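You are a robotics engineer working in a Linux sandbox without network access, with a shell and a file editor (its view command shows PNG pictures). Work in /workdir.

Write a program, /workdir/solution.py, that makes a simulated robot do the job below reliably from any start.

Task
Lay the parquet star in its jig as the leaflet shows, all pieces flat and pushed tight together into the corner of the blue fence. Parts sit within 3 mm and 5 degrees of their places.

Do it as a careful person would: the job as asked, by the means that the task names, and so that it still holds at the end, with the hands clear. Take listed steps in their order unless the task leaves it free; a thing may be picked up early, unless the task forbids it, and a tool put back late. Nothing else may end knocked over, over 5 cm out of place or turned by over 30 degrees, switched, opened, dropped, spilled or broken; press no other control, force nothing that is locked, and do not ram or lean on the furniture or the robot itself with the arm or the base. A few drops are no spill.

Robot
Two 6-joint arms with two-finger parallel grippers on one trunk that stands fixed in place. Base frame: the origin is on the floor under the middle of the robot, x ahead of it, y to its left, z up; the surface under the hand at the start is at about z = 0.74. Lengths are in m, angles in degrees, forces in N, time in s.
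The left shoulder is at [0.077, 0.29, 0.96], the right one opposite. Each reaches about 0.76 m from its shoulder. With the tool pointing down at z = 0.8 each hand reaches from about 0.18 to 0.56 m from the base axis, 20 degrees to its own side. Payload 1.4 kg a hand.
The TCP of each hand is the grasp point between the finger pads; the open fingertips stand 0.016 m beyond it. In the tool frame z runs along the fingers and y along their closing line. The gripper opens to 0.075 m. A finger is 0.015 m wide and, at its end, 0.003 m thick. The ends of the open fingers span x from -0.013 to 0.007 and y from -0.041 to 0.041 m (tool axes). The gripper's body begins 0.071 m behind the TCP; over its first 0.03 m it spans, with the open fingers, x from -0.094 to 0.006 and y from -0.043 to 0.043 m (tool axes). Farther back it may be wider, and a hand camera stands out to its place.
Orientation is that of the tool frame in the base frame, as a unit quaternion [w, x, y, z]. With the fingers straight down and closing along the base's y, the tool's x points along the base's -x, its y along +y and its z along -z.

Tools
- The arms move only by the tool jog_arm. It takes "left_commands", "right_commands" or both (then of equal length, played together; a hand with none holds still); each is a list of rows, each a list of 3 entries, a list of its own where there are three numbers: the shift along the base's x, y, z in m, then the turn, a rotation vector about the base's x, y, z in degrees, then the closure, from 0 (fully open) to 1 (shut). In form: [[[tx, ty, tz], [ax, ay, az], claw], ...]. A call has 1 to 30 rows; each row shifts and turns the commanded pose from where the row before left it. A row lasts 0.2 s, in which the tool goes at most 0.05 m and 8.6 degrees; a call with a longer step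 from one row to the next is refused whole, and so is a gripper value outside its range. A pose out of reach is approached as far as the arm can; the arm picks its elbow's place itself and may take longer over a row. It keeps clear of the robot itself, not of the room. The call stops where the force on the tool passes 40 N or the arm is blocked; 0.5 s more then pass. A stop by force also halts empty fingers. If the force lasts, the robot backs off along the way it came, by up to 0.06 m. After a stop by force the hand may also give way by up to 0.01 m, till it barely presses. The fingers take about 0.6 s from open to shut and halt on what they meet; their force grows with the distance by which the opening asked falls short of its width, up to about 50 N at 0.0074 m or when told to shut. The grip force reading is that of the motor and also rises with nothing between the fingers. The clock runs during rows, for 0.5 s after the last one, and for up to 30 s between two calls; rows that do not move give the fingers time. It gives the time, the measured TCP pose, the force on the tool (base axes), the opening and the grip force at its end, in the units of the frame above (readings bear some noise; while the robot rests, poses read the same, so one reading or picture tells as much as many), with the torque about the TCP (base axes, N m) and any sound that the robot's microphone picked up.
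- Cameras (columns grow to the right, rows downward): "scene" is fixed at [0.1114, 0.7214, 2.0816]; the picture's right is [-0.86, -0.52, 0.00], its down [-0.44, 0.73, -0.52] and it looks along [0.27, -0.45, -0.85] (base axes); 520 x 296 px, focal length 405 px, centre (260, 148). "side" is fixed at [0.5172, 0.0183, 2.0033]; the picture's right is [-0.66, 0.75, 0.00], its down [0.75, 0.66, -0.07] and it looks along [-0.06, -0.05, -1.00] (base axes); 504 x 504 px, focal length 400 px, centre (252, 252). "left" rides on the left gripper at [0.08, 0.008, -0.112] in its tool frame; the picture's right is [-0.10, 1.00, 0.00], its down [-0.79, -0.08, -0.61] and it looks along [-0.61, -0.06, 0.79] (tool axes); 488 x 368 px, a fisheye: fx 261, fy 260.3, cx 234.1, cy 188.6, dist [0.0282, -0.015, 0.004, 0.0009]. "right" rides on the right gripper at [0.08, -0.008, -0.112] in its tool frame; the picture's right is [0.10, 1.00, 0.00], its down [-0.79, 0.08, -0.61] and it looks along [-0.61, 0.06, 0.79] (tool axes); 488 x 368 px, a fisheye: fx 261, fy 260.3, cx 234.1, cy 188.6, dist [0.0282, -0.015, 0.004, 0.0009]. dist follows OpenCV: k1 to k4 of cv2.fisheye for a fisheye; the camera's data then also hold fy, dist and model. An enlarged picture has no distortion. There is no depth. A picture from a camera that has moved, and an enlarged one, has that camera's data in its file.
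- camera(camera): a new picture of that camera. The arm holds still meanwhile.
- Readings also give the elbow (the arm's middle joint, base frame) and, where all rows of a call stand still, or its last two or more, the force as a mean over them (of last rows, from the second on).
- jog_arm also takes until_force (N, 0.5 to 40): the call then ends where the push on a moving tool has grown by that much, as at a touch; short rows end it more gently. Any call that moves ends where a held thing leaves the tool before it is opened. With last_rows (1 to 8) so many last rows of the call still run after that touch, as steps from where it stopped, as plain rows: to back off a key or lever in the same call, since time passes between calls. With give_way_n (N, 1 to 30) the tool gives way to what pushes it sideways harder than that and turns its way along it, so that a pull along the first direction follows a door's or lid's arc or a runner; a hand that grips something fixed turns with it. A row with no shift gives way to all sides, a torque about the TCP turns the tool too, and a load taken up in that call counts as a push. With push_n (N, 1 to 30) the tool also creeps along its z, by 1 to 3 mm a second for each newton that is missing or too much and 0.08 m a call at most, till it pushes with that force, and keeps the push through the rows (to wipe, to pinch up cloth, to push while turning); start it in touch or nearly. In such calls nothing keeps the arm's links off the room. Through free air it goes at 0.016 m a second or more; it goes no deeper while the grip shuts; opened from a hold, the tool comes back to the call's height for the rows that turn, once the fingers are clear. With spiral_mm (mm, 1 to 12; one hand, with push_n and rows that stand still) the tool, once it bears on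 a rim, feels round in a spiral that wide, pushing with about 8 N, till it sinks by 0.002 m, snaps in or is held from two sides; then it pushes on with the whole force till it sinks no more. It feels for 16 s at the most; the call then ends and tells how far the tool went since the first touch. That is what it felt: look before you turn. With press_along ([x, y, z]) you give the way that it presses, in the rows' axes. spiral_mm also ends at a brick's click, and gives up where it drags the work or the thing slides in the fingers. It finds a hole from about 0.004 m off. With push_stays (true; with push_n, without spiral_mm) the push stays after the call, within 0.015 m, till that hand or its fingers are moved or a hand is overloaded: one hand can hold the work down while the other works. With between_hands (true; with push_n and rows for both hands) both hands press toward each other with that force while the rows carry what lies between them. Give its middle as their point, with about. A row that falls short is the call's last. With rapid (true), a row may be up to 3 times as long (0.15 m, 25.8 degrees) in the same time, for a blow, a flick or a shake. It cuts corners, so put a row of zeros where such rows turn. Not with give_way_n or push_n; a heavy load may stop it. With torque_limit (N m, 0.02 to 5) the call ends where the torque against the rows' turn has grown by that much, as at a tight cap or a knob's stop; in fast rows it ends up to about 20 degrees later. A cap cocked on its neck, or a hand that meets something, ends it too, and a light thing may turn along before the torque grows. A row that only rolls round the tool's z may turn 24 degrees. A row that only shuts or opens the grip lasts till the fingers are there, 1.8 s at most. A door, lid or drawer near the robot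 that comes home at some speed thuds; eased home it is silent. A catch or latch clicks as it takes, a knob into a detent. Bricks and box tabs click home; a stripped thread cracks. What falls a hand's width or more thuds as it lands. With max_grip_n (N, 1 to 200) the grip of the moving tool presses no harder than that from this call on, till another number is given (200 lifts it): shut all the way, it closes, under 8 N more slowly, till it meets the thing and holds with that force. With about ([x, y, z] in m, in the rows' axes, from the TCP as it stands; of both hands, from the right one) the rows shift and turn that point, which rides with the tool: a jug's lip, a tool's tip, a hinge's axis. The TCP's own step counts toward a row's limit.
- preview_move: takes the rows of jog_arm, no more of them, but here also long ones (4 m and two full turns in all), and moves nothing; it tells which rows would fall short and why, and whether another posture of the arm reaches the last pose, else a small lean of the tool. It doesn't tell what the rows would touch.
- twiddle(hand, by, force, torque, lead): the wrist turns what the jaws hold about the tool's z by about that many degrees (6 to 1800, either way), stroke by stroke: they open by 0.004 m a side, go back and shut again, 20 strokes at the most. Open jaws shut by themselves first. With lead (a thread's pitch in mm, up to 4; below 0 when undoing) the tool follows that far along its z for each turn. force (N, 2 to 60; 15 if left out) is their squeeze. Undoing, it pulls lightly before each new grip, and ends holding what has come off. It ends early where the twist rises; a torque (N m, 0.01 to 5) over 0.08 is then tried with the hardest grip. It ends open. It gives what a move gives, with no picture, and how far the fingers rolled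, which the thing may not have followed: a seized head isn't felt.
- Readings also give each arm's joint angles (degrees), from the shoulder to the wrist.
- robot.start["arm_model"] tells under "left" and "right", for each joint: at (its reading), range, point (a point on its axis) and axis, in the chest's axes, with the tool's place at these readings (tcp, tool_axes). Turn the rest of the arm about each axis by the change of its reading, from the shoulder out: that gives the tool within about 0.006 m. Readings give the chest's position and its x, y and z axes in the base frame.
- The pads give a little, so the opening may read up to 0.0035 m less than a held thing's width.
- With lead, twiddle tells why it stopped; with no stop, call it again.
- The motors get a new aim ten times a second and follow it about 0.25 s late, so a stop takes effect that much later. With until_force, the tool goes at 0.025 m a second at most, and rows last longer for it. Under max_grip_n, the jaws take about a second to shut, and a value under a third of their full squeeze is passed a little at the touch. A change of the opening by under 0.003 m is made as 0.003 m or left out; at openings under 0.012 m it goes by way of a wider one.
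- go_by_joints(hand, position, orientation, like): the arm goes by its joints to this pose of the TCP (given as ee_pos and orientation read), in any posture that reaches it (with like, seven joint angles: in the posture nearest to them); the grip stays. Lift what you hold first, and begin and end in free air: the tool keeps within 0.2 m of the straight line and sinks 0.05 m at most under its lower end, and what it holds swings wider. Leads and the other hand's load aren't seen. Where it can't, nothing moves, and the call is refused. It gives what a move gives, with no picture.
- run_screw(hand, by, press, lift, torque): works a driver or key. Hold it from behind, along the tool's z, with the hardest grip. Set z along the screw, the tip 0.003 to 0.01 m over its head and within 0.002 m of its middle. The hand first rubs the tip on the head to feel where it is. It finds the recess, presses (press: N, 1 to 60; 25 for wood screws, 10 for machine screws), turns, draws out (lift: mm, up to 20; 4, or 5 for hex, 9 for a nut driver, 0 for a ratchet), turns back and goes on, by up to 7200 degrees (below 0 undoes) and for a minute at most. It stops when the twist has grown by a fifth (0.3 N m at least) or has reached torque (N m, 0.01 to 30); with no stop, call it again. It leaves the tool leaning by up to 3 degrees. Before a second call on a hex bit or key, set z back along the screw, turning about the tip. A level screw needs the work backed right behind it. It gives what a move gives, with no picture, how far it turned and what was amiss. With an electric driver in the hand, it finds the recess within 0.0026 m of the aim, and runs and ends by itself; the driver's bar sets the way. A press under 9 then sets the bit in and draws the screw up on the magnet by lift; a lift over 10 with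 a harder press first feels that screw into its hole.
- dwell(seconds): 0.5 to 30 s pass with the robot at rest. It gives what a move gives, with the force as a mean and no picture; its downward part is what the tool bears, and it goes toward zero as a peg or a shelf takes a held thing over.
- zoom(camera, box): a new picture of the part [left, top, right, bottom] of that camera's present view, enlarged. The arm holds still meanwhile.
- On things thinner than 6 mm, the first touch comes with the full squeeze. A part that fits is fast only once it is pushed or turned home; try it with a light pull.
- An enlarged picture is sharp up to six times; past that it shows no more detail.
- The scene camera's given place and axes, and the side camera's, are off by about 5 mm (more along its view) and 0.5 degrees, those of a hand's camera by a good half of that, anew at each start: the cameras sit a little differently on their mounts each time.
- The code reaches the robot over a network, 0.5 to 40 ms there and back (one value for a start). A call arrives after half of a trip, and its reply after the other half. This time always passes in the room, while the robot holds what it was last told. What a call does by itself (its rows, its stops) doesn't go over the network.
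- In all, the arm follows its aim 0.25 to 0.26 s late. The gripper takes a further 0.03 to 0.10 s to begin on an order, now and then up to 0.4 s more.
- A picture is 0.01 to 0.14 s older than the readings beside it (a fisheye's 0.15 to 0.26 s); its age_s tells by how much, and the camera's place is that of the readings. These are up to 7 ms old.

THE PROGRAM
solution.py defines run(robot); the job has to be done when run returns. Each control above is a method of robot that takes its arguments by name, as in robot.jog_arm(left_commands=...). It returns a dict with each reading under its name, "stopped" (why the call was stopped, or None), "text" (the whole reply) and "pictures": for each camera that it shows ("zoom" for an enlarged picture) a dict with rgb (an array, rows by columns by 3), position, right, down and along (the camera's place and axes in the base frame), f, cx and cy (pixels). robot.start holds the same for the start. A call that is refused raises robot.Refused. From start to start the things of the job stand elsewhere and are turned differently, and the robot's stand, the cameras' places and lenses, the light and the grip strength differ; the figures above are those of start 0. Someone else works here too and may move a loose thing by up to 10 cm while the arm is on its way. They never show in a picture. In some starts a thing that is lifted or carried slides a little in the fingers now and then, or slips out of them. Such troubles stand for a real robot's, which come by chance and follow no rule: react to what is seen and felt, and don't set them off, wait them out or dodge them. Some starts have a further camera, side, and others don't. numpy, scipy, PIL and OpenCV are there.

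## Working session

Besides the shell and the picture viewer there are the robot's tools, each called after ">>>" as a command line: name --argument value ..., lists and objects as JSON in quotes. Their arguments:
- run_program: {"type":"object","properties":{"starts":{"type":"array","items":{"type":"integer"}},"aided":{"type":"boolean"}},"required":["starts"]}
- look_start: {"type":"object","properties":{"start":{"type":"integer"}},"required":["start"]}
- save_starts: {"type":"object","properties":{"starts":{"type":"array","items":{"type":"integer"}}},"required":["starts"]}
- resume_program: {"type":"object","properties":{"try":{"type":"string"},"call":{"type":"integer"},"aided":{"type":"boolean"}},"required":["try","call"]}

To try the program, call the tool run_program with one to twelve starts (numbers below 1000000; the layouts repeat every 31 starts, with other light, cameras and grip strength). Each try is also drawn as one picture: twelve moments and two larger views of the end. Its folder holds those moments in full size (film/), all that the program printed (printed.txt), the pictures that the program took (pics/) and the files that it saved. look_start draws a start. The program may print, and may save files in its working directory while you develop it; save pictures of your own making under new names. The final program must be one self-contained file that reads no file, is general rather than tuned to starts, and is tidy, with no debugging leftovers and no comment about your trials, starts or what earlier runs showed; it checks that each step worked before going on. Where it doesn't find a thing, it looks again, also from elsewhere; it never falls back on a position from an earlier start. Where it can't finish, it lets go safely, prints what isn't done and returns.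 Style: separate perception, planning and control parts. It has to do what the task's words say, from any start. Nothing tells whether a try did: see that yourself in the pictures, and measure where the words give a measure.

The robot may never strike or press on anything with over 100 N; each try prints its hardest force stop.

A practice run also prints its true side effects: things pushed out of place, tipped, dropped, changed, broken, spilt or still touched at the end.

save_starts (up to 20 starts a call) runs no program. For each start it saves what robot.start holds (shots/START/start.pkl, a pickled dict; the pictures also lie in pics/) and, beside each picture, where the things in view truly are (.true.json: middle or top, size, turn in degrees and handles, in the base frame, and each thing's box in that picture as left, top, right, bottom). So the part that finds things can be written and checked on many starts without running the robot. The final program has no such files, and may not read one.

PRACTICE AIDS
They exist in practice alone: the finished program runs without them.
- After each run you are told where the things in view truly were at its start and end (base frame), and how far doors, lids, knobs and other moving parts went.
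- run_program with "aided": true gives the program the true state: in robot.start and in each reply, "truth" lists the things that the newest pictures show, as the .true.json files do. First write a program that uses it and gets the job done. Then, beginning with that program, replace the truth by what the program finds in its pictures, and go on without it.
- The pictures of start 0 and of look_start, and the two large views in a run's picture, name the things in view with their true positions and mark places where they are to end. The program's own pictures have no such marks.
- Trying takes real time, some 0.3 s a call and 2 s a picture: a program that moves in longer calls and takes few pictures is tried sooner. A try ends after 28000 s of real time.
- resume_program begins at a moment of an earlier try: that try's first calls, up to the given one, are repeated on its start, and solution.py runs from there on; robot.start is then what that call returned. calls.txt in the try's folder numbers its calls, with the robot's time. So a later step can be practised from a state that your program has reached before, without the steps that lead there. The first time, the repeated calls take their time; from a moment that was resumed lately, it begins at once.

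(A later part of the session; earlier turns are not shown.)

View /workdir/runs/055_start172/end.png

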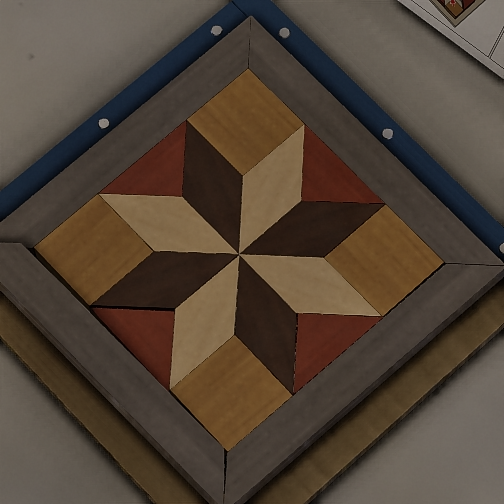

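```bash
cd /workdir; cat src/a_geometry.py | sed -n 1,283p
```

```text
"""Lays the parquet star in its jig.

The hand cameras find the jig and the twenty pieces and calibrate the arms on the way. Each piece
is then carried to just short of its place, in the leaflet's order, and pushed home with the
fingertips. Every step is looked at afterwards and repeated if it did not work.

Parts: geometry, the robot's shape, perception, planning, control, and the job itself.
"""
import itertools
import os
from collections import Counter
from dataclasses import dataclass

os.environ.setdefault("OPENBLAS_NUM_THREADS", "1")

import cv2
import numpy as np
from scipy import sparse

cv2.setNumThreads(1)

# ======================================================================================
# Geometry: frames, polygons, the pieces and the pattern
# ======================================================================================

MM = 1e-3
DEG = np.pi / 180

TABLE = 0.74
BOARD = TABLE + 12 * MM
THICKNESS = 19 * MM
SIDE = 55 * MM
SLANT = SIDE / np.sqrt(2)
BORDER = 28 * MM
FIELD = 2 * SIDE + 2 * SLANT
PANEL = FIELD + 2 * BORDER
PLAY = 0.2 * MM
BOARD_REACH = 265 * MM
FENCE_WIDTH = 19 * MM
FENCE_HEIGHT = 10 * MM
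BOARD_COLOUR = np.array([-0.38, 0.34, 0.7])


def turn(axis, angle):
    """Rotation matrices about a coordinate axis, for one angle or an array of them."""
    angle = np.asarray(angle, float)
    i, j = (axis + 1) % 3, (axis + 2) % 3
    out = np.zeros(angle.shape + (3, 3))
    out[..., axis, axis] = 1
    out[..., i, i] = out[..., j, j] = np.cos(angle)
    out[..., j, i] = np.sin(angle)
    out[..., i, j] = -out[..., j, i]
    return out


def frame(position=(0, 0, 0), rotation=np.eye(3)):
    position, rotation = np.asarray(position, float), np.asarray(rotation, float)
    out = np.zeros(np.broadcast_shapes(position.shape[:-1], rotation.shape[:-2]) + (4, 4))
    out[..., :3, :3], out[..., :3, 3], out[..., 3, 3] = rotation, position, 1
    return out


def inverse(frames):
    back = frames[..., :3, :3].swapaxes(-1, -2)
    return frame(-(back @ frames[..., :3, 3:])[..., 0], back)


def apply(frames, points):
    return points @ frames[..., :3, :3].swapaxes(-1, -2) + frames[..., None, :3, 3]


def nudge(twist):
    """The frames that are shifted by the first three numbers and turned a little by the others."""
    return frame(twist[..., :3], turn(0, twist[..., 3]) @ turn(1, twist[..., 4]) @ turn(2, twist[..., 5]))


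def rotation_vector(rotation):
    spin = (rotation - rotation.T)[[2, 0, 1], [1, 2, 0]] / 2
    sine = np.linalg.norm(spin)
    return spin * np.arctan2(sine, (np.trace(rotation) - 1) / 2) / max(sine, 1e-12)


def lying(pose, level):
    """The frame of something that lies at pose (x, y, yaw) on a surface at this level."""
    pose = np.asarray(pose, float)
    out = frame(rotation=turn(2, pose[..., 2]))
    out[..., :2, 3], out[..., 2, 3] = pose[..., :2], level
    return out


def flat_pose(frames):
    yaw = np.arctan2(frames[..., 1, 0], frames[..., 0, 0])
    return np.concatenate([frames[..., :2, 3], yaw[..., None]], -1)


def wrap(angle, period=2 * np.pi):
    return (angle + period / 2) % period - period / 2


def direction(angle):
    return np.stack([np.cos(angle), np.sin(angle)], -1)


def bearing(vector):
    return np.arctan2(vector[..., 1], vector[..., 0])


def length(vector):
    return np.sqrt((vector * vector).sum(-1))


def cross(a, b):
    return a[..., 0] * b[..., 1] - a[..., 1] * b[..., 0]


def rotated(points, angle):
    cos, sin = np.cos(angle), np.sin(angle)
    x, y = points[..., 0], points[..., 1]
    return np.stack([cos * x - sin * y, sin * x + cos * y], -1)


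def placed(points, pose):
    """Plane points of a thing's own frame, seen from the frame in which it lies at pose."""
    pose = np.asarray(pose, float)
    return rotated(points, pose[..., None, 2]) + pose[..., None, :2]


def compose(outer, inner):
    inner = np.asarray(inner, float)
    return np.concatenate([rotated(inner[..., :2], outer[2]) + outer[:2], inner[..., 2:] + outer[2]], -1)


def relative(outer, pose):
    pose = np.asarray(pose, float)
    return np.concatenate([rotated(pose[..., :2] - outer[:2], -outer[2]), pose[..., 2:] - outer[2]], -1)


def box(x0, x1, y0, y1):
    return np.array([(x0, y0), (x1, y0), (x1, y1), (x0, y1)], float)


def normals(polygon):
    """Outward normals of an anticlockwise polygon; side i runs from corner i to the next."""
    sides = np.roll(polygon, -1, -2) - polygon
    return sides[..., ::-1] * (1, -1) / length(sides)[..., None]


def outside(points, polygon):
    """How far points lie outside a convex polygon's farthest side line; negative inside."""
    across = normals(polygon)
    return (points @ across.T - (across * polygon).sum(1)).max(-1)


def gap(a, b):
    """The widest gap between convex polygons along one of their normals; negative on overlap."""
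    def one_way(p, q):
        across = normals(p)
        return ((q @ across.swapaxes(-1, -2)).min(-2) - (across * p).sum(-1)).max(-1)
    return np.maximum(one_way(a, b), one_way(b, a))


def least_gap(polygons, others, far=40 * MM):
    """For each quadrilateral its gap to the nearest of the others, up to `far`."""
    flat = polygons.reshape(-1, 4, 2)
    middles = flat.mean(1)
    sizes = length(flat - middles[:, None]).max(1)
    gaps = np.full(len(flat), far)
    for other in others:
        close = outside(middles, other) < gaps + sizes
        gaps[close] = np.minimum(gaps[close], gap(flat[close], other))
    return gaps.reshape(polygons.shape[:-2])


def inset(polygon, by):
    after = normals(polygon)
    before = np.roll(after, 1, 0)
    return polygon - by * (after + before) / (1 + (after * before).sum(1))[:, None]


def along(path, step):
    """Evenly spread points on a polyline, with their tangents and the lengths of their legs."""
    points, tangents, legs = [], [], []
    for start, end in zip(path, path[1:]):
        leg = length(end - start)
        count = max(int(leg > MM), round(leg / step))
        points += list(start + np.outer((np.arange(count) + 0.5) / count, end - start))
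        tangents += [(end - start) / leg] * count
        legs += [leg] * count
    return np.array(points), np.array(tangents), np.array(legs)


def closed(polygon):
    return np.vstack([polygon, polygon[:1]])


def raised(points, z):
    return np.concatenate([points, np.broadcast_to(z, points.shape[:-1])[..., None]], -1)


def prism_planes(polygon, low, high):
    """The six planes (normal, -offset) that bound a prism over a quadrilateral."""
    across = normals(polygon)
    walls = np.c_[across, np.zeros(4), -(across * polygon).sum(1)]
    return np.vstack([walls, (0, 0, 1, -high), (0, 0, -1, low)])


class Shape:
    """A rigid thing made of prisms. The last ones, all equally high, show its colour on top.

    A colour is (brightness, red against green, yellow against blue) in logarithms, with the
    table as zero.
    """

    def __init__(self, name, prisms, colour, period, step=4 * MM):
        self.name, self.colour, self.period = name, np.array(colour, np.float32), period
        self.outline, _, self.height = prisms[-1]
        self.corners = np.vstack([raised(self.outline, z) for z in prisms[-1][1:]])
        self.planes = np.array([prism_planes(*prism) for prism in prisms])
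        self.radius = max(length(polygon).max() for polygon, _, _ in prisms)
        self.area = cross(self.outline, np.roll(self.outline, -1, 0)).sum() / 2
        edges = [along(raised(closed(polygon), z), step) for polygon, *heights in prisms for z in heights]
        self.edge_points, self.edge_tangents, legs = map(np.concatenate, zip(*edges))
        self.edge_weights = (2 + legs / (60 * MM)) * step / legs
        tops = [polygon for polygon, _, high in prisms if high == self.height]
        rims = [along(closed(polygon), 2 * step) for polygon in tops]
        self.rim, tangents, legs = map(np.concatenate, zip(*rims))
        self.rim_bearings, self.rim_weights = bearing(tangents) + np.pi / 2, 1 + 80 * MM / legs
        core = np.vstack([along(closed(inset(polygon, 4 * MM)), 3 * step)[0] for polygon in tops])
        self.core = core[np.min([outside(core, polygon) for polygon in tops], 0) < -3.9 * MM]


def piece_shape(name, corners, colour, period, step=4 * MM):
    return Shape(name, [(inset(np.array(corners), PLAY), 0, THICKNESS)], colour, period, step)


LONG, SHORT = SIDE * direction(np.pi / 8)
RHOMB = [(LONG, 0), (0, SHORT), (-LONG, 0), (0, -SHORT)]
MAPLE = piece_shape("maple diamond", RHOMB, (0.0, 0.25, 0.52), np.pi)
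WALNUT = piece_shape("walnut diamond", RHOMB, (-1.03, 0.59, 0.54), np.pi)
SQUARE = piece_shape("oak square", box(-SIDE / 2, SIDE / 2, -SIDE / 2, SIDE / 2), (-0.36, 0.6, 1.12), np.pi / 2)
APEX = 2 * SLANT / 3 - PLAY
TRIANGLE = piece_shape("cherry triangle", [(-SLANT, -SLANT / 3), (SLANT, -SLANT / 3), (PLAY, APEX), (-PLAY, APEX)],
                       (-0.76, 1.5, 1.09), 2 * np.pi)
STRIP = piece_shape("ash strip", [(-PANEL / 2, -BORDER / 2), (PANEL / 2, -BORDER / 2), (FIELD / 2, BORDER / 2),
                                  (-FIELD / 2, BORDER / 2)], (-0.52, 0.13, 0.13), 2 * np.pi, 6 * MM)
PIECE_SHAPES = (MAPLE, WALNUT, SQUARE, TRIANGLE, STRIP)
PIECES_PER_SHAPE = 4
HALF_TURN = np.array([0, 0, np.pi])

# The jig's frame has its origin in the fence's inner corner; the board lies toward -x and -y.
BOARD_OUTLINE = box(-BOARD_REACH, FENCE_WIDTH, -BOARD_REACH, FENCE_WIDTH)
FENCES = (box(0, FENCE_WIDTH, -BOARD_REACH, FENCE_WIDTH), box(-BOARD_REACH, 0, 0, FENCE_WIDTH))
JIG = Shape("jig", [(BOARD_OUTLINE, 0, BOARD - TABLE)]
            + [(fence, BOARD - TABLE, BOARD - TABLE + FENCE_HEIGHT) for fence in FENCES],
            (-0.75, -0.8, -0.97), 2 * np.pi, 8 * MM)

# The leaflet leans away from the robot; its frame is at the middle of its lower edge.
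LEAFLET_WIDTH, LEAFLET_HEIGHT, LEAFLET_SLOPE = 0.42, 0.297, 60 * DEG


class Slot:
    """A piece's place in the pattern, given by its bearing from the star's middle."""

    def __init__(self, shape, degrees, leeway=0.0):
        angle = degrees * DEG
        distance, yaw = {STRIP: ((FIELD + BORDER) / 2, angle + np.pi / 2),
                         TRIANGLE: (FIELD / 2 - SLANT / 3, angle + np.pi / 2),
                         SQUARE: ((FIELD - SIDE) / np.sqrt(2), 0)}.get(shape, (LONG, angle))
        self.shape, self.leeway = shape, leeway
        self.pose = np.r_[(distance * direction(angle) - PANEL / 2) * (1 - PLAY / BORDER), yaw]


# The leaflet's order. The left triangle is left a little out until the two diamonds after it are
# in, since the second of them slides in between it and the first.
SLOTS = [Slot(STRIP, 0), Slot(STRIP, 90),
         Slot(SQUARE, 45), Slot(TRIANGLE, 0), Slot(TRIANGLE, 90, leeway=12 * MM),
         Slot(MAPLE, 22.5), Slot(WALNUT, 67.5),
         Slot(MAPLE, 112.5), Slot(WALNUT, -22.5),
         Slot(SQUARE, -45), Slot(SQUARE, 135),
         Slot(WALNUT, 157.5), Slot(MAPLE, -67.5),
         Slot(MAPLE, -157.5), Slot(WALNUT, -112.5),
         Slot(SQUARE, -135), Slot(TRIANGLE, -90), Slot(TRIANGLE, 180),
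         Slot(STRIP, -90), Slot(STRIP, 180)]
```

```bash
cd /workdir; sed -n 1,420p src/d_world.py
```

```text
from c_vision import *

# ======================================================================================
# Perception: the estimate of where the arms and the things truly are
# ======================================================================================

# Per arm: joint offsets and gains, sag under load, the tool's length, camera mount, shoulder
# mount, passing joint errors, and the noise of one picture's pose.
OFFSETS, GAINS, SAG, STRETCH, MOUNT, BASE, PASSING, JITTER = (
    slice(a, b) for a, b in itertools.pairwise((0, 6, 12, 15, 16, 22, 28, 34, 40)))
ARM_SPREAD = np.r_[[2 * DEG] * 6, [0.01] * 6, 0.02, 0.02, 0.06, 5 * MM, [3 * MM] * 3, [0.3 * DEG] * 3,
                   [8 * MM] * 3, [0.3 * DEG] * 3, [0.15 * DEG] * 3, [0.3 * DEG] * 3, [0.5 * MM] * 3, [0.1 * DEG] * 3]
USUAL_JOINTS = np.array([0, 20, 90, 60, 90, 0]) * DEG
UNSURE = np.array([10 * MM, 10 * MM, 10 * DEG])
# The pieces are sought all over the table, the fence's corner in the part that lies before the robot.
TABLE_AREA = np.array([(0.12, -0.76), (0.92, 0.76)])
JIG_AREA_MIDDLE, JIG_AREA_REACH = np.array([0.61, 0.1, 0]), 0.22
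CLEAR_SCORE, SURE_SCORE, FAINT_SCORE, FAIR_SCORE = 0.8, 0.62, 0.5, 0.45
LEAST_ELEVATION = 24 * DEG


def joint_errors(joints, parameters):
    """By how much the joints truly stand beyond their readings."""
    _, lift, elbow, bend, _, _ = np.moveaxis(joints, -1, 0)
    levers = np.sin(np.stack([lift, lift + elbow - ELBOW_STRAIGHT, lift + elbow + bend], -1)) * (0.85, 0.5, 0.16)
    errors = parameters[..., OFFSETS] + parameters[..., PASSING] + parameters[..., GAINS] * (joints - USUAL_JOINTS)
    errors[..., 1:4] += parameters[..., SAG] * np.cumsum(levers[..., ::-1], -1)[..., ::-1]
    return errors


def mountings(hand, parameters):
    """The errors of an arm's frames at its two ends."""
    return (frame(shoulder(hand)) @ nudge(parameters[..., BASE]) @ frame(-shoulder(hand)),
            frame(parameters[..., STRETCH] * (0, 0, 1)))


def true_tool(hand, joints, parameters):
    base, end = mountings(hand, parameters)
    return base @ forward(hand, joints + joint_errors(joints, parameters)) @ end


def camera_on_hand(view, mount, opening):
    """The error of a hand camera's mount and its covariance, from the fingers' outline."""
    lines = [along((line + (0, opening / 2, 0)) * (1, side, 1), 2 * MM) for line in FINGER_OUTLINE for side in (1, -1)]
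    points, tangents, legs = map(np.concatenate, zip(*lines))
    edges = Edges(points, tangents, np.where(legs < 3 * MM, 3.0, 0.4), np.zeros(len(legs), int))

    def model(state):
        return inverse(mount @ nudge(state))[..., None, :, :]

    shifts = [np.r_[x, y, 0, 0, 0, 0] * MM for x in range(-8, 9) for y in range(-8, 9)]
    start = max(shifts, key=lambda shift: edges.support(view, model(shift)) @ edges.weights)
    return fit_edges(view, edges, model, np.zeros(6), np.diag(ARM_SPREAD[MOUNT] ** 2), (4, 3, 2), start)


class Thing:
    """The jig or a piece. Its pose is part of the world's state.

    Pictures hardly show whether a strip stands on its edge, so `on_edge` tells if that is known otherwise.
    """

    def __init__(self, world, shape):
        self.world, self.shape = world, shape
        self.index = len(world.state) + np.arange(3)
        self.level = TABLE
        self.present = True
        self.in_hand = False
        self.score = 0.0
        self.sightings = 0
        self.misses = 0.0
        self.searches = 0
        self.seen_at = -1
        self.on_edge = False if shape is STRIP else None
        self.seen_to = []

    def sighted(self, score):
        self.score, self.seen_at, self.misses, self.searches = score, self.world.pictures, 0.0, 0
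        self.sightings += 1

    @property
    def pose(self):
        return self.world.state[self.index]

    @property
    def frame(self):
        return lying(self.pose, self.level)

    @property
    def outline(self):
        return placed(self.shape.outline, self.pose)

    @property
    def top(self):
        return raised(self.outline, self.level + THICKNESS)


@dataclass
class Load:
    """A piece in a hand, with its frame in that of the tool and the posture at which it was taken."""
    piece: Thing
    grasp: np.ndarray
    origin: np.ndarray
    score: float = 0.0

    @property
    def corners(self):
        return apply(self.grasp, self.piece.shape.corners)


class Leaflet:
    """The leaflet behind the jig, which the hands must not touch. It shows as a bright plate."""

    def __init__(self):
        self.places = np.array(list(itertools.product(np.arange(70, 141, 7) * MM, np.arange(-200, 1, 7) * MM,
                                                      np.arange(-12, 13, 2.4) * DEG)))
        self.evidence = -1e-3 * length(self.places - self.places.mean(0))
        lower_rim = np.array([(-1, 0.4), (-1, 0), (1, 0), (1, 0.4)]) * (LEAFLET_WIDTH / 2, LEAFLET_HEIGHT)
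        rim, tangents, _ = along(lower_rim, 0.022)
        inward = tangents[:, ::-1] * (-5 * MM, 5 * MM)
        across, up = np.vstack([rim + inward, rim - inward]).T
        self.probes = np.c_[up * np.cos(LEAFLET_SLOPE), across, 5 * MM + up * np.sin(LEAFLET_SLOPE)]

    def watch(self, view, jig):
        local = apply(inverse(view.camera) @ lying(compose(jig.pose, self.places), TABLE), self.probes)
        seen = view.shows(local.reshape(-1, 3)).reshape(len(local), 2, -1).all(1)
        inner, outer = view.sample(view.pixels(local))[..., 0].reshape(len(local), 2, -1).swapaxes(0, 1)
        self.evidence += (np.tanh((inner - np.maximum(outer, -0.1)) / 0.25) * seen).sum(1)

    def outline(self, jig):
        pose = compose(jig.pose, self.places[self.evidence.argmax()])
        return placed(box(-10 * MM, 0.2, -LEAFLET_WIDTH / 2 - 4 * MM, LEAFLET_WIDTH / 2 + 4 * MM), pose)

    def planes(self, jig):
        outline = self.outline(jig)
        face = np.r_[normals(outline)[3] * np.sin(LEAFLET_SLOPE), np.cos(LEAFLET_SLOPE)]
        slope = np.r_[face, -face @ raised(outline[0], TABLE + 5 * MM)]
        return np.vstack([prism_planes(outline, 0, TABLE + LEAFLET_HEIGHT), slope])


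class World:
    """One Kalman filter over both arms' errors and the poses of all things found so far."""

    def __init__(self, start):
        self.state = np.zeros(2 * len(ARM_SPREAD))
        self.covariance = np.diag(np.tile(ARM_SPREAD, 2) ** 2)
        self.arms = dict(zip(HANDS, np.arange(len(self.state)).reshape(2, -1)))
        self.mounts, self.last_joints, self.white, self.spots = {}, {}, {}, []
        self.jig, self.leaflet, self.pieces, self.pictures = None, Leaflet(), [], 0
        self.rng, self.surprised, self.mishaps = np.random.default_rng(0), False, []
        for hand in HANDS:
            tool = read_tool(start, hand)
            self.mounts[hand] = inverse(tool) @ View(start["pictures"][hand]).reported
            self.last_joints[hand] = backward(hand, tool)

    # ---- the arms

    def tool(self, hand, reading):
        """Where the tool truly is when it reads as this frame."""
        return true_tool(hand, backward(hand, reading), self.state[self.arms[hand]])

    def joints_for(self, hand, tools):
        """The joint readings at which the tool truly is at these frames."""
        parameters = self.state[self.arms[hand]]
        base, end = mountings(hand, parameters)
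        wanted = backward(hand, inverse(base) @ tools @ inverse(end))
        return wanted - joint_errors(wanted - joint_errors(wanted, parameters), parameters)

    def camera(self, hand, joints, parameters):
        return (true_tool(hand, joints, parameters) @ self.mounts[hand]
                @ nudge(parameters[..., MOUNT] + parameters[..., JITTER]))

    def calibrate_mount(self, hand, view, opening):
        self.restart(self.arms[hand][MOUNT], *camera_on_hand(view, self.mounts[hand], opening))

    def restart(self, index, mean, covariance):
        self.state[index] = mean
        self.covariance[index], self.covariance[:, index] = 0, 0
        self.covariance[np.ix_(index, index)] = covariance

    def arm_moved(self, hand, joints):
        """Lets the passing errors of the last picture fade with the way that the arm has gone."""
        index = self.arms[hand][PASSING]
        kept = 0.9 * np.exp(-np.linalg.norm(joints - self.last_joints[hand]) / 0.6)
        self.state[index] *= kept
        self.covariance[index] *= kept
        self.covariance[:, index] *= kept
        self.covariance[index, index] += (1 - kept**2) * ARM_SPREAD[PASSING] ** 2
        self.restart(self.arms[hand][JITTER], 0, np.diag(ARM_SPREAD[JITTER] ** 2))
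        self.last_joints[hand] = joints

    # ---- the things

    @property
    def things(self):
        return [thing for thing in [self.jig, *self.pieces] if thing and thing.present]

    @property
    def work_area(self):
        """A polygon that lies on the table for certain, as it spans what has been seen lying there."""
        return cv2.convexHull(np.float32(self.spots))[:, 0].astype(float)

    def note_area(self):
        self.spots += [corner for piece in self.pieces if piece.present for corner in piece.outline]
        self.spots += list(placed(BOARD_OUTLINE, self.jig.pose))

    def level_at(self, point):
        return BOARD if self.jig and outside(point, placed(BOARD_OUTLINE, self.jig.pose)) < 0 else TABLE

    def prisms(self, but=None):
        """The outlines and heights of all that lies about; a lost piece counts till it has been sought."""
        return ([(placed(BOARD_OUTLINE, self.jig.pose), BOARD)]
                + [(placed(fence, self.jig.pose), BOARD + FENCE_HEIGHT) for fence in FENCES]
                + [(piece.outline, piece.level + THICKNESS) for piece in self.pieces
                   if piece is not but and (piece.present or (self.is_missing(piece) and not piece.searches))])

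    def ground(self, points, but):
        return np.max([np.where(outside(points, outline) < 0, top, TABLE) for outline, top in self.prisms(but)], 0)

    def count(self, shape):
        return sum(piece.shape is shape and (piece.present or piece.in_hand) for piece in self.pieces)

    def is_missing(self, piece):
        """Whether a piece that was known for sure has gone, with no other found in its stead."""
        gone = not (piece.present or piece.in_hand)
        return gone and piece.sightings > 1 and self.count(piece.shape) < PIECES_PER_SHAPE

    def can_lie(self, shape, pose):
        """Whether the jig leaves room for a piece to lie flat at a pose."""
        parts = [BOARD_OUTLINE] if self.level_at(pose[:2]) == TABLE else FENCES
        return least_gap(placed(shape.outline, pose), [placed(part, self.jig.pose) for part in parts]) > -8 * MM

    def rests_level(self, piece):
        return self.level_at(piece.pose[:2]) == piece.level and self.can_lie(piece.shape, piece.pose)

    def add(self, shape):
        thing = Thing(self, shape)
        self.state, self.covariance = np.pad(self.state, (0, 3)), np.pad(self.covariance, (0, 3))
        if shape is JIG:
            self.jig = thing
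        else:
            self.pieces.append(thing)
        return thing

    def put(self, thing, pose, spread=UNSURE):
        """Notes that a thing now lies about here."""
        self.restart(thing.index, pose, np.diag(spread**2))
        thing.level = TABLE if thing is self.jig else self.level_at(pose[:2])
        thing.present, thing.in_hand = True, False

    def loosen(self, thing, spread):
        self.covariance[thing.index, thing.index] += spread**2

    def find_held(self, view, shape, grasp):
        """Where in the tool's frame a view shows the piece that was gripped at `grasp`, and how well.

        A top that is seen edge-on, or a strip that has swung, would borrow the support of other edges,
        so these count less.
        """
        def model(state):
            return (inverse(view.mount) @ nudge(state) @ grasp)[..., None, :, :]

        def merit(states):
            frames = model(states)[:, 0]
            eye_heights = inverse(frames)[:, 2, 3] - shape.height
            swings = abs(states[:, 4]) * (shape is STRIP)
            return edges.rate(view, frames) * np.clip(0.4 + eye_heights / (30 * MM), 0, 1) - swings / (35 * DEG)

        edges = Edges.visible(view, [shape], model(np.zeros(6)))
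        if len(edges.points) < 10:
            return grasp, 0.0
        spread = np.array([5 * MM, 0.7 * MM, 5 * MM, 1 * DEG, 6 * DEG, 1 * DEG])
        tries = np.array([(x, 0, z, 0, swing, 0) for x, z in itertools.product(np.arange(-2, 2.1, 0.4), repeat=2)
                          for swing in (-1, 0, 1)])
        start = spread * tries[np.argmax(merit(spread * tries) - 0.03 * length(tries))]
        state, _ = fit_edges(view, edges, model, np.zeros(6), np.diag(spread**2), (5, 4, 3), start)
        return nudge(state) @ grasp, merit(state[None])[0]

    def solids(self, view, but=None):
        return [thing.shape.planes @ inverse(thing.frame) @ view.camera for thing in self.things if thing is not but]

    def appraise(self, view, thing):
        return appraise(view, thing.shape, inverse(view.camera) @ thing.frame, self.solids(view, but=thing))

    # ---- taking in a picture

    def observe(self, hand, view, reading, opening, load=None):
        """Updates the arm's errors, its load and the things in view from one picture of its camera."""
        joints = backward(hand, reading)
        self.arm_moved(hand, joints)
        self.pictures += 1
        parameters = self.state[self.arms[hand]]
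        view.camera = self.camera(hand, joints, parameters)
        view.mount = self.mounts[hand] @ nudge(parameters[MOUNT])
        view.blockers = gripper_planes(opening) @ view.mount
        if load:
            grasp, load.score = self.find_held(view, load.piece.shape, load.grasp)
            load.grasp = grasp if load.score > FAIR_SCORE else load.grasp
            planes = (load.piece.shape.planes - (0, 0, 0, 3 * MM)) @ inverse(load.grasp) @ view.mount
            view.blockers = np.concatenate([view.blockers, planes])
        self.balance_colours(hand, view)
        if self.jig is None and not self.discover_jig(hand, view):
            return
        self.judge(hand, view, self.register(hand, view, joints))
        self.drop_doubles()
        if not load:
            self.discover_pieces(hand, view)

    def register(self, hand, view, joints):
        """Fits the estimate to a view and gives the share in view and the score of each thing.

        Where the camera's place is vague or the fit poor, it is tried from several guesses.
        """
        mean, covariance, fleeting = self.state, self.covariance, self.arms[hand][np.r_[PASSING, JITTER]]
        things = self.nearby(view)
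        vague = min((self.doubt(hand, thing)[:2].max() for thing in things), default=0) > 9 * MM
        fits = []
        for attempt in range(20 if vague else 5):
            self.covariance = covariance.copy()
            self.covariance[fleeting, fleeting] *= 25 if attempt and not vague else 1
            if attempt:
                self.state = self.rng.multivariate_normal(mean, self.covariance, method="eigh")
            if attempt > 9:
                self.state = max(fits, key=lambda fit: fit[0])[1] + 0.4 * (self.state - mean)
            view.camera = self.camera(hand, joints, self.state[self.arms[hand]])
            matches, self.state = self.match(hand, view, things), mean
            self.align(hand, view, joints, matches, (9, 7, 5, 4, 3, 2) if vague else (5, 4, 3, 2))
            verdicts = {thing: self.appraise(view, thing) for thing in things}
            weights = [share * (3 if thing is self.jig else 1) + 1e-6 for thing, (share, _) in verdicts.items()]
            quality = np.average([score for _, score in verdicts.values()], weights=weights) if things else 1
            fits.append((quality + 0.03 * (attempt == 0), self.state, self.covariance, view.camera, verdicts))
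            if quality > SURE_SCORE and not vague:
                break
        self.surprised = max(fits, key=lambda fit: fit[0]) is not fits[0]
        quality, self.state, self.covariance, view.camera, verdicts = max(fits, key=lambda fit: fit[0])
        if quality > FAIR_SCORE:
            return verdicts
        self.state, self.covariance, view.camera = mean, covariance, self.camera(hand, joints, mean[self.arms[hand]])
        return {thing: self.appraise(view, thing) for thing in things}

    def balance_colours(self, hand, view):
        """Shifts a view's colours so that the bare table is zero."""
        grid = np.stack(np.meshgrid(np.arange(0.27, 0.72, 0.008), np.arange(-0.6, 0.6, 0.008)), -1).reshape(-1, 2)
        for thing in self.things:
            grid = grid[outside(grid, placed(BOARD_OUTLINE, thing.pose) if thing is self.jig else thing.outline) > 0.02]
        local = view.local(raised(grid, TABLE))
        local = local[view.shows(local) & (length(local) < 0.55)]
        if len(local) > 250 or hand not in self.white:
            colours = view.sample(view.pixels(local))
            greyest = colours[colours[:, 1:].sum(1) <= np.percentile(colours[:, 1:].sum(1), 60)]
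            white = np.median(greyest, 0)
            self.white[hand] = 0.5 * (white + self.white.get(hand, white))
        view.colours = view.colours - self.white[hand]

    def search(self, view, shape, pose, level, reach, swing):
        """The best fit of a shape within reach and swing of a pose, if there is any."""
        margin = reach + shape.radius + 8 * MM
        plan = PlanView(view, pose[:2] - margin, pose[:2] + margin, level + shape.height)
        step = min(4 * DEG, 4 * MM / shape.radius)
        yaws = pose[2] + step * np.arange(-round(swing / step), round(swing / step) + 1)
        allowed = length(plan.grid - pose[:2]) < reach
        if reach > 40 * MM:
            allowed[::2] = allowed[:, ::2] = False
        fits = plan.best_poses(shape, allowed, yaws, lambda poses: 0.2 * (length(poses[:, :2] - pose[:2]) / reach) ** 2)
        return next(fits, None)

    def discover_jig(self, hand, view):
        pose = self.search(view, JIG, JIG_AREA_MIDDLE, TABLE, JIG_AREA_REACH, 8 * DEG)
        if pose is None:
            return False
        refined = lying(refine_pose(view, JIG, pose, TABLE, []), TABLE)
        if appraise(view, JIG, inverse(view.camera) @ refined, [])[1] < 0.3:
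            return False
        self.put_by(hand, self.add(JIG), pose, 2 * UNSURE)
        return True

    def apparent_shift(self, hand, thing):
        """How a thing seems to shift for a hand's camera with each of that arm's errors."""
        index = self.arms[hand]
        varied = self.state[index] + 1e-6 * np.eye(len(index) + 1, len(index))
        cameras = self.camera(hand, self.last_joints[hand], varied)
        seen = flat_pose(cameras[-1] @ inverse(cameras) @ thing.frame)
        return wrap(seen[:-1] - seen[-1]).T / 1e-6

    def doubt(self, hand, thing):
        """The spread of a thing's pose as a hand's camera will see it."""
        index, slope = np.r_[self.arms[hand], thing.index], np.c_[self.apparent_shift(hand, thing), np.eye(3)]
        return np.sqrt(np.diag(slope @ self.covariance[np.ix_(index, index)] @ slope.T))

    def put_by(self, hand, thing, pose, spread):
        """Notes where a hand has seen or left a thing; the pose shares that arm's errors."""
        self.put(thing, pose, spread)
        slope = -self.apparent_shift(hand, thing)
        shared = slope @ self.covariance[self.arms[hand]]
        own = np.diag(spread**2) + shared[:, self.arms[hand]] @ slope.T
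        self.covariance[thing.index], self.covariance[:, thing.index] = shared, shared.T
        self.covariance[np.ix_(thing.index, thing.index)] = own

    def nearby(self, view):
        """The things that are near enough to a view's camera, and in its picture, to be measured."""
        cores = {thing: view.local(apply(thing.frame, raised(thing.shape.core, thing.shape.height)))
                 for thing in self.things}
        return [thing for thing, core in cores.items() if length(core).min() < 0.48 and view.shows(core).mean() > 0.25]

    def match(self, hand, view, things):
        """For each of these things, the pose near the expected one at which it shows."""
        matches = {}
        for thing in things:
            spread = self.doubt(hand, thing)
            pose = self.search(view, thing.shape, thing.pose, thing.level, min(4 * MM + 3 * spread[:2].max(), 0.08),
                               min(2 * DEG + 2.5 * spread[2], 30 * DEG))
            if pose is not None:
                matches[thing] = pose
        return matches

    def align(self, hand, view, joints, matches, reaches):
        """The Kalman update, from the edges of the matched things."""
        if not matches:
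            return
        arm, things = self.arms[hand], list(matches)
        index = np.concatenate([arm] + [thing.index for thing in things])
```

```bash
cd /workdir; sed -n 420,560p src/d_world.py; sed -n 1,274p src/c_vision.py
```

```text
        index = np.concatenate([arm] + [thing.index for thing in things])
        levels, shapes = [thing.level for thing in things], [thing.shape for thing in things]

        def model(state):
            poses = state[..., len(arm):].reshape(state.shape[:-1] + (-1, 3))
            return inverse(self.camera(hand, joints, state[..., :len(arm)]))[..., None, :, :] @ lying(poses, levels)

        mean, covariance = self.state[index], self.covariance[np.ix_(index, index)]
        guide = inverse(view.camera) @ lying(list(matches.values()), levels)
        edges = Edges.visible(view, shapes, guide)
        rough, _ = fit_edges(view, edges, model, mean, covariance, (60, 30, 12), guide=guide)
        edges = Edges.visible(view, shapes, model(rough))
        state, narrowed = fit_edges(view, edges, model, mean, covariance, reaches, rough)
        gain = np.linalg.solve(covariance, self.covariance[index]).T
        self.state = self.state + gain @ (state - mean)
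        self.covariance = self.covariance - gain @ (covariance - narrowed) @ gain.T
        self.covariance = (self.covariance + self.covariance.T) / 2
        view.camera = self.camera(hand, joints, self.state[arm])

    def judge(self, hand, view, verdicts):
        """Notes which things the view bears out, follows those that have shifted, drops those gone."""
        for thing, (share, score) in verdicts.items():
            ends_unsure = thing.shape is STRIP and thing.level == TABLE
            if thing is not self.jig and share > 0.5 and (ends_unsure or score < max(SURE_SCORE, thing.score - 0.15)):
                score = self.follow(hand, view, thing, score)
            if thing is not self.jig and not self.rests_level(thing):
                thing.present = False
            elif share > 0.3 and score > FAIR_SCORE:
                thing.sighted(score)
            elif share > 0.6 and thing is not self.jig:
                sight = view.camera[:3, 3] - thing.frame[:3, 3]
                plain_view = length(sight) < 0.36 and sight[2] > 0.72 * length(sight)
                doubtful = thing.sightings < 2
                thing.misses += (1 if plain_view else 0.4 * doubtful) * (1 if score < 0.3 or doubtful else 0.5)
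                thing.present = thing.misses < 1

    def drop_doubles(self):
        """Where two pieces seem to lie in one place, there is only the one that was known first or shows better."""
        for older, newer in itertools.combinations(self.pieces, 2):
            close = older.present and newer.present and length(older.pose[:2] - newer.pose[:2]) < 0.1
            if close and gap(older.outline, newer.outline) < -18 * MM:
                if older.shape is newer.shape and older.seen_at >= newer.seen_at:
                    newer.present = False
                elif older.seen_at == newer.seen_at == self.pictures:
                    min(older, newer, key=lambda piece: piece.score).present = False

    def follow(self, hand, view, piece, score):
        """Moves a piece to a pose close by that fits the view clearly better; gives its score."""
        pose = self.search(view, piece.shape, piece.pose, piece.level, 16 * MM, 20 * DEG)
        if pose is not None:
            solids = self.solids(view, but=piece)
            fit = fit_piece if piece.level == TABLE or piece.sightings < 5 else refine_pose
            pose = fit(view, piece.shape, pose, piece.level, solids)
            share, better = appraise(view, piece.shape, inverse(view.camera) @ lying(pose, piece.level), solids)
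            if share > 0.4 and better > max(score + 0.08, FAINT_SCORE):
                self.put_by(hand, piece, pose, UNSURE / 4)
                return better
        return score

    def discover_faint(self, hand, view):
        """Searches a view again for what is lacking, on less evidence; but not for strips, as shade would pass."""
        lacking = [shape for shape in PIECE_SHAPES if shape is not STRIP and self.count(shape) < PIECES_PER_SHAPE]
        if self.jig and lacking:
            self.discover_pieces(hand, view, lacking, FAINT_SCORE)

    def discover_pieces(self, hand, view, shapes=PIECE_SHAPES, least_score=SURE_SCORE):
        """Searches the part of the view that no known thing explains for pieces."""
        eye, board = view.camera[:2, 3], placed(BOARD_OUTLINE, self.jig.pose)
        low, high = np.maximum(eye - 0.36, TABLE_AREA[0]), np.minimum(eye + 0.36, TABLE_AREA[1])
        for level in (TABLE, BOARD):
            if level == BOARD:
                low, high = np.maximum(low, board.min(0) - 0.04), np.minimum(high, board.max(0) + 0.04)
            if (high - low).min() < 0.06:
                continue
            plan = PlanView(view, low, high, level + THICKNESS)
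            free = (outside(plan.grid, board) < 0) == (level == BOARD)
            sight = view.camera[:3, 3] - raised(plan.grid, level + THICKNESS)
            free &= length(sight) < np.minimum(0.45, sight[..., 2] / np.sin(LEAST_ELEVATION))
            for piece in self.pieces:
                if piece.present:
                    free &= outside(plan.grid, piece.outline) > 2 * MM
            for shape in shapes:
                self.discover(hand, view, plan, free, shape, level, least_score)

    def taken(self, level):
        """The outlines within which no further piece can lie at this level."""
        fixed = [BOARD_OUTLINE] if level == TABLE else FENCES
        loose = [piece.outline for piece in self.pieces if piece.present]
        return [placed(part, self.jig.pose) for part in fixed] + loose

    def discover(self, hand, view, plan, free, shape, level, least_score):
        places = plan.likely_places(shape, free)
        if not places.any():
            return
        yaws, taken = np.arange(0, shape.period, min(6 * DEG, 6 * MM / shape.radius)), self.taken(level)
        candidates = []
        for pose in itertools.islice(plan.best_poses(
                shape, places, yaws, lambda poses: least_gap(placed(shape.outline, poses), taken) < -12 * MM), 8):
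            pose = fit_piece(view, shape, pose, level, self.solids(view))
            share, score = appraise(view, shape, inverse(view.camera) @ lying(pose, level), self.solids(view))
            if share > 0.7 and score > least_score and (level == BOARD or self.on_table(view, shape, pose)):
                candidates.append((score, pose))
        for score, pose in sorted(candidates, key=lambda candidate: -candidate[0]):
            if least_gap(placed(shape.outline, pose), self.taken(level)) > -7 * MM and self.may_turn_up(shape, pose):
                piece = self.identify(shape, pose)
                self.put_by(hand, piece, pose, UNSURE / 3)
                piece.sighted(score)

    def may_turn_up(self, shape, pose):
        """Whether a piece of this shape is missing, or may have been moved to pose from close by."""
        kin = [piece for piece in self.pieces if piece.shape is shape and piece.present and piece.sightings > 1]
        return len(kin) < PIECES_PER_SHAPE or any(
            piece.level == TABLE and piece.seen_at < self.pictures and length(piece.pose[:2] - pose[:2]) < 0.13
            for piece in kin)

    def on_table(self, view, shape, pose):
        """Whether a pose is in the work area, or the ground that shows round it is mostly the table's."""
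        if self.spots and outside(pose[:2], self.work_area) < 0:
            return True
        ring = view.local(raised(placed(along(closed(inset(shape.outline, -12 * MM)), 8 * MM)[0], pose), TABLE))
        ring = ring[view.shows(ring, self.solids(view) + [shape.planes @ inverse(lying(pose, TABLE)) @ view.camera])]
        if len(ring) < 8:
            return True
        colours = view.sample(view.pixels(ring))
        return np.mean((colours[:, 0] > -0.55) & (length(colours[:, 1:]) < 0.35)) > 0.62

    def identify(self, shape, pose):
        """The piece that has turned up at pose: the nearest that was lost or is unsure, or else a new one."""
        def astray(piece):
            spread = np.sqrt(self.covariance[piece.index[:2], piece.index[:2]].max())
            within_doubt = length(piece.pose[:2] - pose[:2]) < 4.5 * spread
            return not piece.present or (piece.seen_at < self.pictures and within_doubt)

        kin = [piece for piece in self.pieces if piece.shape is shape and not piece.in_hand and astray(piece)]
        return min(kin, key=lambda piece: length(piece.pose[:2] - pose[:2])) if kin else self.add(shape)


# ======================================================================================
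# Perception: pieces that stand, lean or lie on others
# ======================================================================================

from b_robot import *

# ======================================================================================
# Perception: pictures, finding shapes in them, fitting their edges
# ======================================================================================

FAINT_EDGE = 0.08
PLAN_PIXEL = 2 * MM
SHADE = 0.35


def hidden(points, eye, planes):
    """Which points lie behind one of the convex solids given by planes (solid, plane, 4)."""
    if not len(planes):
        return np.zeros(len(points), bool)
    at_point = planes[..., :3] @ points.T + planes[..., 3:] + 0.3 * MM
    change = (planes[..., :3] @ eye + planes[..., 3] + 0.3 * MM)[..., None] - at_point
    crossing = -at_point / np.where(change == 0, 1e-12, change)
    enters = np.where(change < 0, crossing, 0).max(1)
    leaves = np.where(change < 0, 1, crossing).min(1)
    return (np.maximum(enters, 0) < np.minimum(leaves, 1)).any(0)


def likeness(colours, colour, shade=0.0):
    """How much colours look like a wood or paint, from 0 to 1. Light and sheen change brightness
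    and saturation more than hue."""
    saturation = length(colour[1:])
    red, yellow = direction(bearing(colour[1:]))
    spreads = np.array([[0.4], [0.11 + 0.2 * saturation], [0.13 + 0.05 * saturation]])
    measure = np.float32([(1, 0, 0), (0, red, yellow), (0, -yellow, red)] / spreads)
    off = colours - colour
    off[..., 0] -= np.clip(off[..., 0], -shade, 0)
    return 1 / (1 + ((off @ measure.T) ** 2).sum(-1) ** 2 / 4)


class View:
    """A picture with its lens. `camera` is where it was taken from, as far as that is known."""

    def __init__(self, picture):
        left, _, right = np.linalg.svd(np.stack([picture["right"], picture["down"], picture["along"]], 1))
        self.reported = self.camera = frame(picture["position"], left @ right)
        self.focal = np.array([picture["f"], picture.get("fy", picture["f"])])
        self.centre = np.array([picture["cx"], picture["cy"]]) - 0.5
        self.fisheye = picture["dist"] if picture.get("model") == "fisheye" else None
        self.size = np.array(picture["rgb"].shape[1::-1])
        red, green, blue = cv2.split(np.log(picture["rgb"].astype(np.float32) + 12))
        colours = np.dstack([(red + green + blue) / 3, 2.5 * (red - green), red + green - 2 * blue])
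        self.colours = cv2.GaussianBlur(colours, (0, 0), 0.7)
        self.blockers = np.zeros((0, 6, 4))

    def pixels(self, local):
        """Pixel positions of points given in the camera's frame."""
        if self.fisheye is None:
            return local[..., :2] / np.maximum(local[..., 2:], 1e-4) * self.focal + self.centre
        off_axis = length(local[..., :2]) + 1e-12
        angle = np.arctan2(off_axis, local[..., 2])
        radius = angle * np.polyval([*self.fisheye[::-1], 1], np.minimum(angle, 1.5) ** 2)
        return local[..., :2] * (radius / off_axis)[..., None] * self.focal + self.centre

    def local(self, points):
        return apply(inverse(self.camera), points)

    def sample(self, pixels):
        grid = pixels.astype(np.float32).reshape(len(pixels), -1, 2)
        values = cv2.remap(self.colours, grid, None, cv2.INTER_LINEAR, borderMode=cv2.BORDER_REPLICATE)
        return values.reshape(pixels.shape[:-1] + (3,))

    def shows(self, local, solids=()):
        """Which points of the camera's frame are in the picture and not behind a solid."""
        pixels = self.pixels(local)
        seen = ((pixels > 4) & (pixels < self.size - 5)).all(-1) & (local[:, 2] > 0.45 * length(local))
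        seen[seen] = ~hidden(local[seen], np.zeros(3), np.concatenate([self.blockers, *solids]))
        return seen

    def nearest_edges(self, pixels, across, reach):
        """For each pixel the offset of the likeliest edge along `across`, and that edge's strength."""
        offsets = np.arange(-reach - 1.5, reach + 1.6, 0.5)
        sideways = across[:, None, None, ::-1] * (1, -1) * np.array([-1.5, 0, 1.5])[:, None]
        profile = self.sample(pixels[:, None, None] + offsets[:, None, None] * across[:, None, None] + sideways).mean(2)
        step, offsets = length(profile[:, 4:] - profile[:, :-4]), offsets[3:-3]
        before, here, after = step[:, :-2], step[:, 1:-1], step[:, 2:]
        merit = ((here >= before) & (here > after)) * np.sqrt(here) * np.exp(-(offsets / reach) ** 2)
        best = np.arange(len(step)), merit.argmax(1)
        shift = (before - after)[best] / np.minimum((before - 2 * here + after)[best], -1e-6) / 4
        return offsets[best[1]] + np.clip(shift, -0.5, 0.5), here[best] * (merit[best] > 0)


class PlanView:
    """A rectangle of a view as seen from above at one height, in which flat tops are searched."""

    def __init__(self, view, low, high, height):
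        self.origin, self.height, self.eye = np.asarray(low, float), height, view.camera[:3, 3]
        axes = [np.arange(a, b, PLAN_PIXEL) for a, b in zip(low, high)]
        self.grid = np.stack(np.meshgrid(*axes, indexing="ij"), -1)
        local = view.local(raised(self.grid, height))
        coarse = local[1::3, 1::3]
        seen = view.shows(coarse.reshape(-1, 3)).reshape(coarse.shape[:2])
        self.seen = cv2.resize(seen.astype(np.float32), local.shape[1::-1]) > 0.8
        self.colours = cv2.GaussianBlur(view.sample(view.pixels(local)), (0, 0), 0.6)
        down, right = np.gradient(self.colours, axis=(0, 1))
        xx, xy, yy = (down * down).sum(2), (down * right).sum(2), (right * right).sum(2)
        grain = np.dstack([xx - yy, 2 * xy]) * (self.seen / (xx + yy + FAINT_EDGE**2))[..., None]
        self.grain = cv2.GaussianBlur(grain, (0, 0), 0.8).reshape(-1, 2)

    def best_poses(self, shape, allowed, yaws, handicap=None):
        """Poses apart from each other, with the origin on an allowed pixel, at which a shape's top
        fits; the best comes first. handicap(poses) is taken off their scores."""
        width = self.seen.shape[1]
        colour = np.where(self.seen, likeness(self.colours, shape.colour), 0.45).ravel()
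        places = np.flatnonzero(allowed)[:, None]
        scores = []
        for yaw in yaws:
            rim, core = (np.rint(rotated(points, yaw) / PLAN_PIXEL).astype(int) @ (width, 1)
                         for points in (shape.rim, shape.core))
            wanted = direction(2 * (shape.rim_bearings + yaw)) * shape.rim_weights[:, None] / shape.rim_weights.sum()
            wanted = wanted.astype(np.float32).ravel()
            edges = self.grain.take(places + rim, 0, mode="clip").reshape(len(places), -1) @ wanted
            scores.append(edges + 0.6 * colour.take(places + core, mode="clip").mean(1))
        scores = np.array(scores)
        poses = np.c_[self.grid.reshape(-1, 2)[places[:, 0]], np.asarray(yaws)[scores.argmax(0)]]
        scores = scores.max(0) - (handicap(poses) if handicap else 0)
        while scores.max() > 0.55:
            pose = poses[scores.argmax()]
            yield pose
            same = outside(poses[:, :2], placed(shape.outline, pose)) < 0
            same &= abs(wrap(poses[:, 2] - pose[2], np.pi)) < 20 * DEG
            scores[same | (length(poses[:, :2] - pose[:2]) < 8 * MM)] = 0

    def shadow(self, points):
        """Where points at any height show in the plan."""
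        eye, height = self.eye[:2], self.eye[2]
        return eye + (points[..., :2] - eye) * (height - self.height) / (height - points[..., 2:])

    def index(self, points):
        """The numbers of the pixels at these points of the plan."""
        pixels = np.clip((points - self.origin) / PLAN_PIXEL + 0.5, 0, np.array(self.seen.shape) - 1).astype(int)
        return pixels[..., 0] * self.seen.shape[1] + pixels[..., 1]

    def silhouette(self, outline, low, high):
        """Which pixels a prism covers."""
        corners = (self.shadow(np.vstack([raised(outline, low), raised(outline, high)])) - self.origin) / PLAN_PIXEL
        hull = cv2.convexHull(np.int32(corners[:, ::-1] + 0.5))
        return cv2.fillConvexPoly(np.zeros(self.seen.shape, np.uint8), hull, 1) > 0

    def likely_places(self, shape, free, most=1500):
        """The free pixels whose surroundings look most like the middle of such a piece."""
        colour = likeness(self.colours, shape.colour) * (self.seen & free)
        inner = cv2.GaussianBlur(colour, (0, 0), 3)
        merit = (inner > 0.45) * (inner - 0.6 * cv2.blur(colour, (27, 27)))
        merit[::2, ::2] = merit[1::2, 1::2] = 0
        return merit > max(0.1, np.partition(merit.ravel(), -most)[-most])


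@dataclass
class Edges:
    """Points on the edges of several bodies, each in the frame of the body that owns it."""
    points: np.ndarray
    tangents: np.ndarray
    weights: np.ndarray
    owners: np.ndarray

    @classmethod
    def visible(cls, view, shapes, frames, solids=()):
        """The edges that a view shows of shapes at these frames of the camera."""
        solids = [*solids, *(shape.planes @ inverse(at) for shape, at in zip(shapes, frames))]
        parts = [(s.edge_points, s.edge_tangents, s.edge_weights, np.full(len(s.edge_points), i))
                 for i, s in enumerate(shapes)]
        edges = cls(*map(np.concatenate, zip(*parts)))
        return edges.select(view.shows(edges.moved(frames)[0], solids))

    def select(self, which):
        return Edges(self.points[which], self.tangents[which], self.weights[which], self.owners[which])

    def moved(self, frames):
        frames = np.asarray(frames)[self.owners]
        rotation = frames[:, :3, :3]
        return (np.einsum("nij,nj->ni", rotation, self.points) + frames[:, :3, 3],
                np.einsum("nij,nj->ni", rotation, self.tangents))

    def drawn(self, view, frames):
        """The points in the camera's frame, their pixels, and the edges' normals in the picture."""
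        local, tangents = self.moved(frames)
        pixels = view.pixels(local)
        run = view.pixels(local + 1e-4 * tangents) - pixels
        return local, pixels, run[:, ::-1] * (1, -1) / (length(run)[:, None] + 1e-12)

    def support(self, view, frames):
        """For each point, how clearly the picture has an edge right there, from 0 to 1."""
        local, pixels, across = self.drawn(view, frames)
        offset, strength = view.nearest_edges(pixels, across, 2)
        slack = 0.9 + 0.4 * MM * view.focal[0] / length(local)
        return strength**2 / (strength**2 + FAINT_EDGE**2) / (1 + (offset / slack) ** 4)

    def rate(self, view, frames):
        """The mean support of one body's edges at each of many frames."""
        count = len(self.points)
        copies = self.select(np.tile(np.arange(count), len(frames)))
        copies.owners = np.repeat(np.arange(len(frames)), count)
        return copies.support(view, frames).reshape(len(frames), count) @ self.weights / self.weights.sum()


def fit_edges(view, edges, model, mean, covariance, reaches, start=None, guide=None):
    """Updates a Gaussian estimate of parameters so that modelled edges meet those of the picture.

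    model(parameters) gives the bodies' frames in the camera's frame, also for a stack of
    parameter vectors. Each round looks for edges within its reach in pixels. With `guide`, the
    edges are drawn to these frames instead.
    """
    state = (mean if start is None else start).copy()
    prior = np.linalg.inv(covariance)
    for reach in reaches:
        frames = model(state)
        local, pixels, across = edges.drawn(view, frames)
        if guide is None:
            offset, strength = view.nearest_edges(pixels, across, reach)
        else:
            offset, strength = ((edges.drawn(view, guide)[1] - pixels) * across).sum(1), 1.0
        slope = np.stack([((view.pixels(local + 1e-6 * e) - pixels) * across).sum(1) for e in np.eye(3)], 1) / 1e-6
        moves = (model(state + 1e-6 * np.eye(len(state))) - frames) @ inverse(frames) / 1e-6
        twists = moves[:, :, [0, 1, 2, 2, 0, 1], [3, 3, 3, 1, 2, 0]].transpose(1, 2, 0)
        jacobian = np.einsum("ni,nik->nk", np.c_[slope, np.cross(local, slope)], twists[edges.owners])
        noise = np.hypot(0.4, 0.2 * MM * view.focal[0] / length(local)) * max(1, reach / 4)
        trust = edges.weights * strength**2 / (strength**2 + FAINT_EDGE**2) / noise**2
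        step = np.zeros(len(state))
        for width in (6, 3, 2, 1.5, 1.5):
            weights = trust / (1 + ((offset - jacobian @ step) / (width * noise)) ** 2) ** 2
            information = prior + jacobian.T @ (jacobian * weights[:, None])
            step = np.linalg.solve(information, jacobian.T @ (weights * offset) + prior @ (mean - state))
        state += step
    return state, np.linalg.inv(information)


def refine_pose(view, shape, pose, level, solids):
    """Fits a lying shape to the picture's edges near pose."""
    def model(state):
        return (inverse(view.camera) @ lying(state, level))[..., None, :, :]

    edges = Edges.visible(view, [shape], model(pose), solids)
    if len(edges.points) < 12:
        return pose
    return fit_edges(view, edges, model, pose, np.diag([5 * MM, 5 * MM, 6 * DEG]) ** 2, (4, 3))[0]


def slide_strip(view, pose, level, solids, reach):
    """Shifts a strip along its length to where its ends show best; gives how well they do."""
    edges = Edges.visible(view, [STRIP], [inverse(view.camera) @ lying(pose, level)], solids)
    ends = edges.select(abs(edges.tangents[:, 1]) > 0.5)
    if len(ends.points) < 4:
        return pose, 0.0
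    poses = compose(pose, np.outer(np.arange(-reach, reach, 1.5 * MM), (1, 0, 0)))
    rates = ends.rate(view, inverse(view.camera) @ lying(poses, level))
    return poses[rates.argmax()], rates.max()


def fit_piece(view, shape, pose, level, solids):
    """Like refine_pose, but a strip may also lie farther along or the other way round."""
    pose = refine_pose(view, shape, pose, level, solids)
    if shape is not STRIP:
        return pose
    fits = [slide_strip(view, pose + flip * HALF_TURN, level, solids, 45 * MM) for flip in (0, 1)]
    pose, _ = max(fits, key=lambda fit: fit[1])
    return refine_pose(view, shape, pose, level, solids)


def appraise(view, shape, local, solids):
    """The share of a shape's top that is in view, and how well the picture bears it out there."""
    core = apply(local, raised(shape.core, shape.height))
    seen = view.shows(core, solids)
    edges = Edges.visible(view, [shape], [local], solids)
    if seen.sum() < 3 or len(edges.points) < 10:
        return 0.0, 0.0
    support = edges.support(view, [local])
    outline = np.average(support, weights=edges.weights)
    return seen.mean(), outline * np.sqrt(likeness(view.sample(view.pixels(core[seen])), shape.colour).mean())
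```

```bash
cd /workdir; python - <<'E'
import cv2, numpy as np
im=cv2.imread('runs/055_start172/end.png')
cv2.imwrite('/tmp/a.png',cv2.resize(im[170:504,0:300],None,fx=3,fy=3,interpolation=cv2.INTER_CUBIC))
E
cat runs/055_start172/pics/765_zoom.json
```

```text
{"position": [0.1317, -0.3696, 2.1929], "right": [0.7335, -0.6797, 0.0], "down": [-0.6402, -0.6909, -0.3359], "along": [0.2283, 0.2464, -0.9419], "f": 2360.9, "cx": 310.8, "cy": 298.2, "age_s": 0.123}
```

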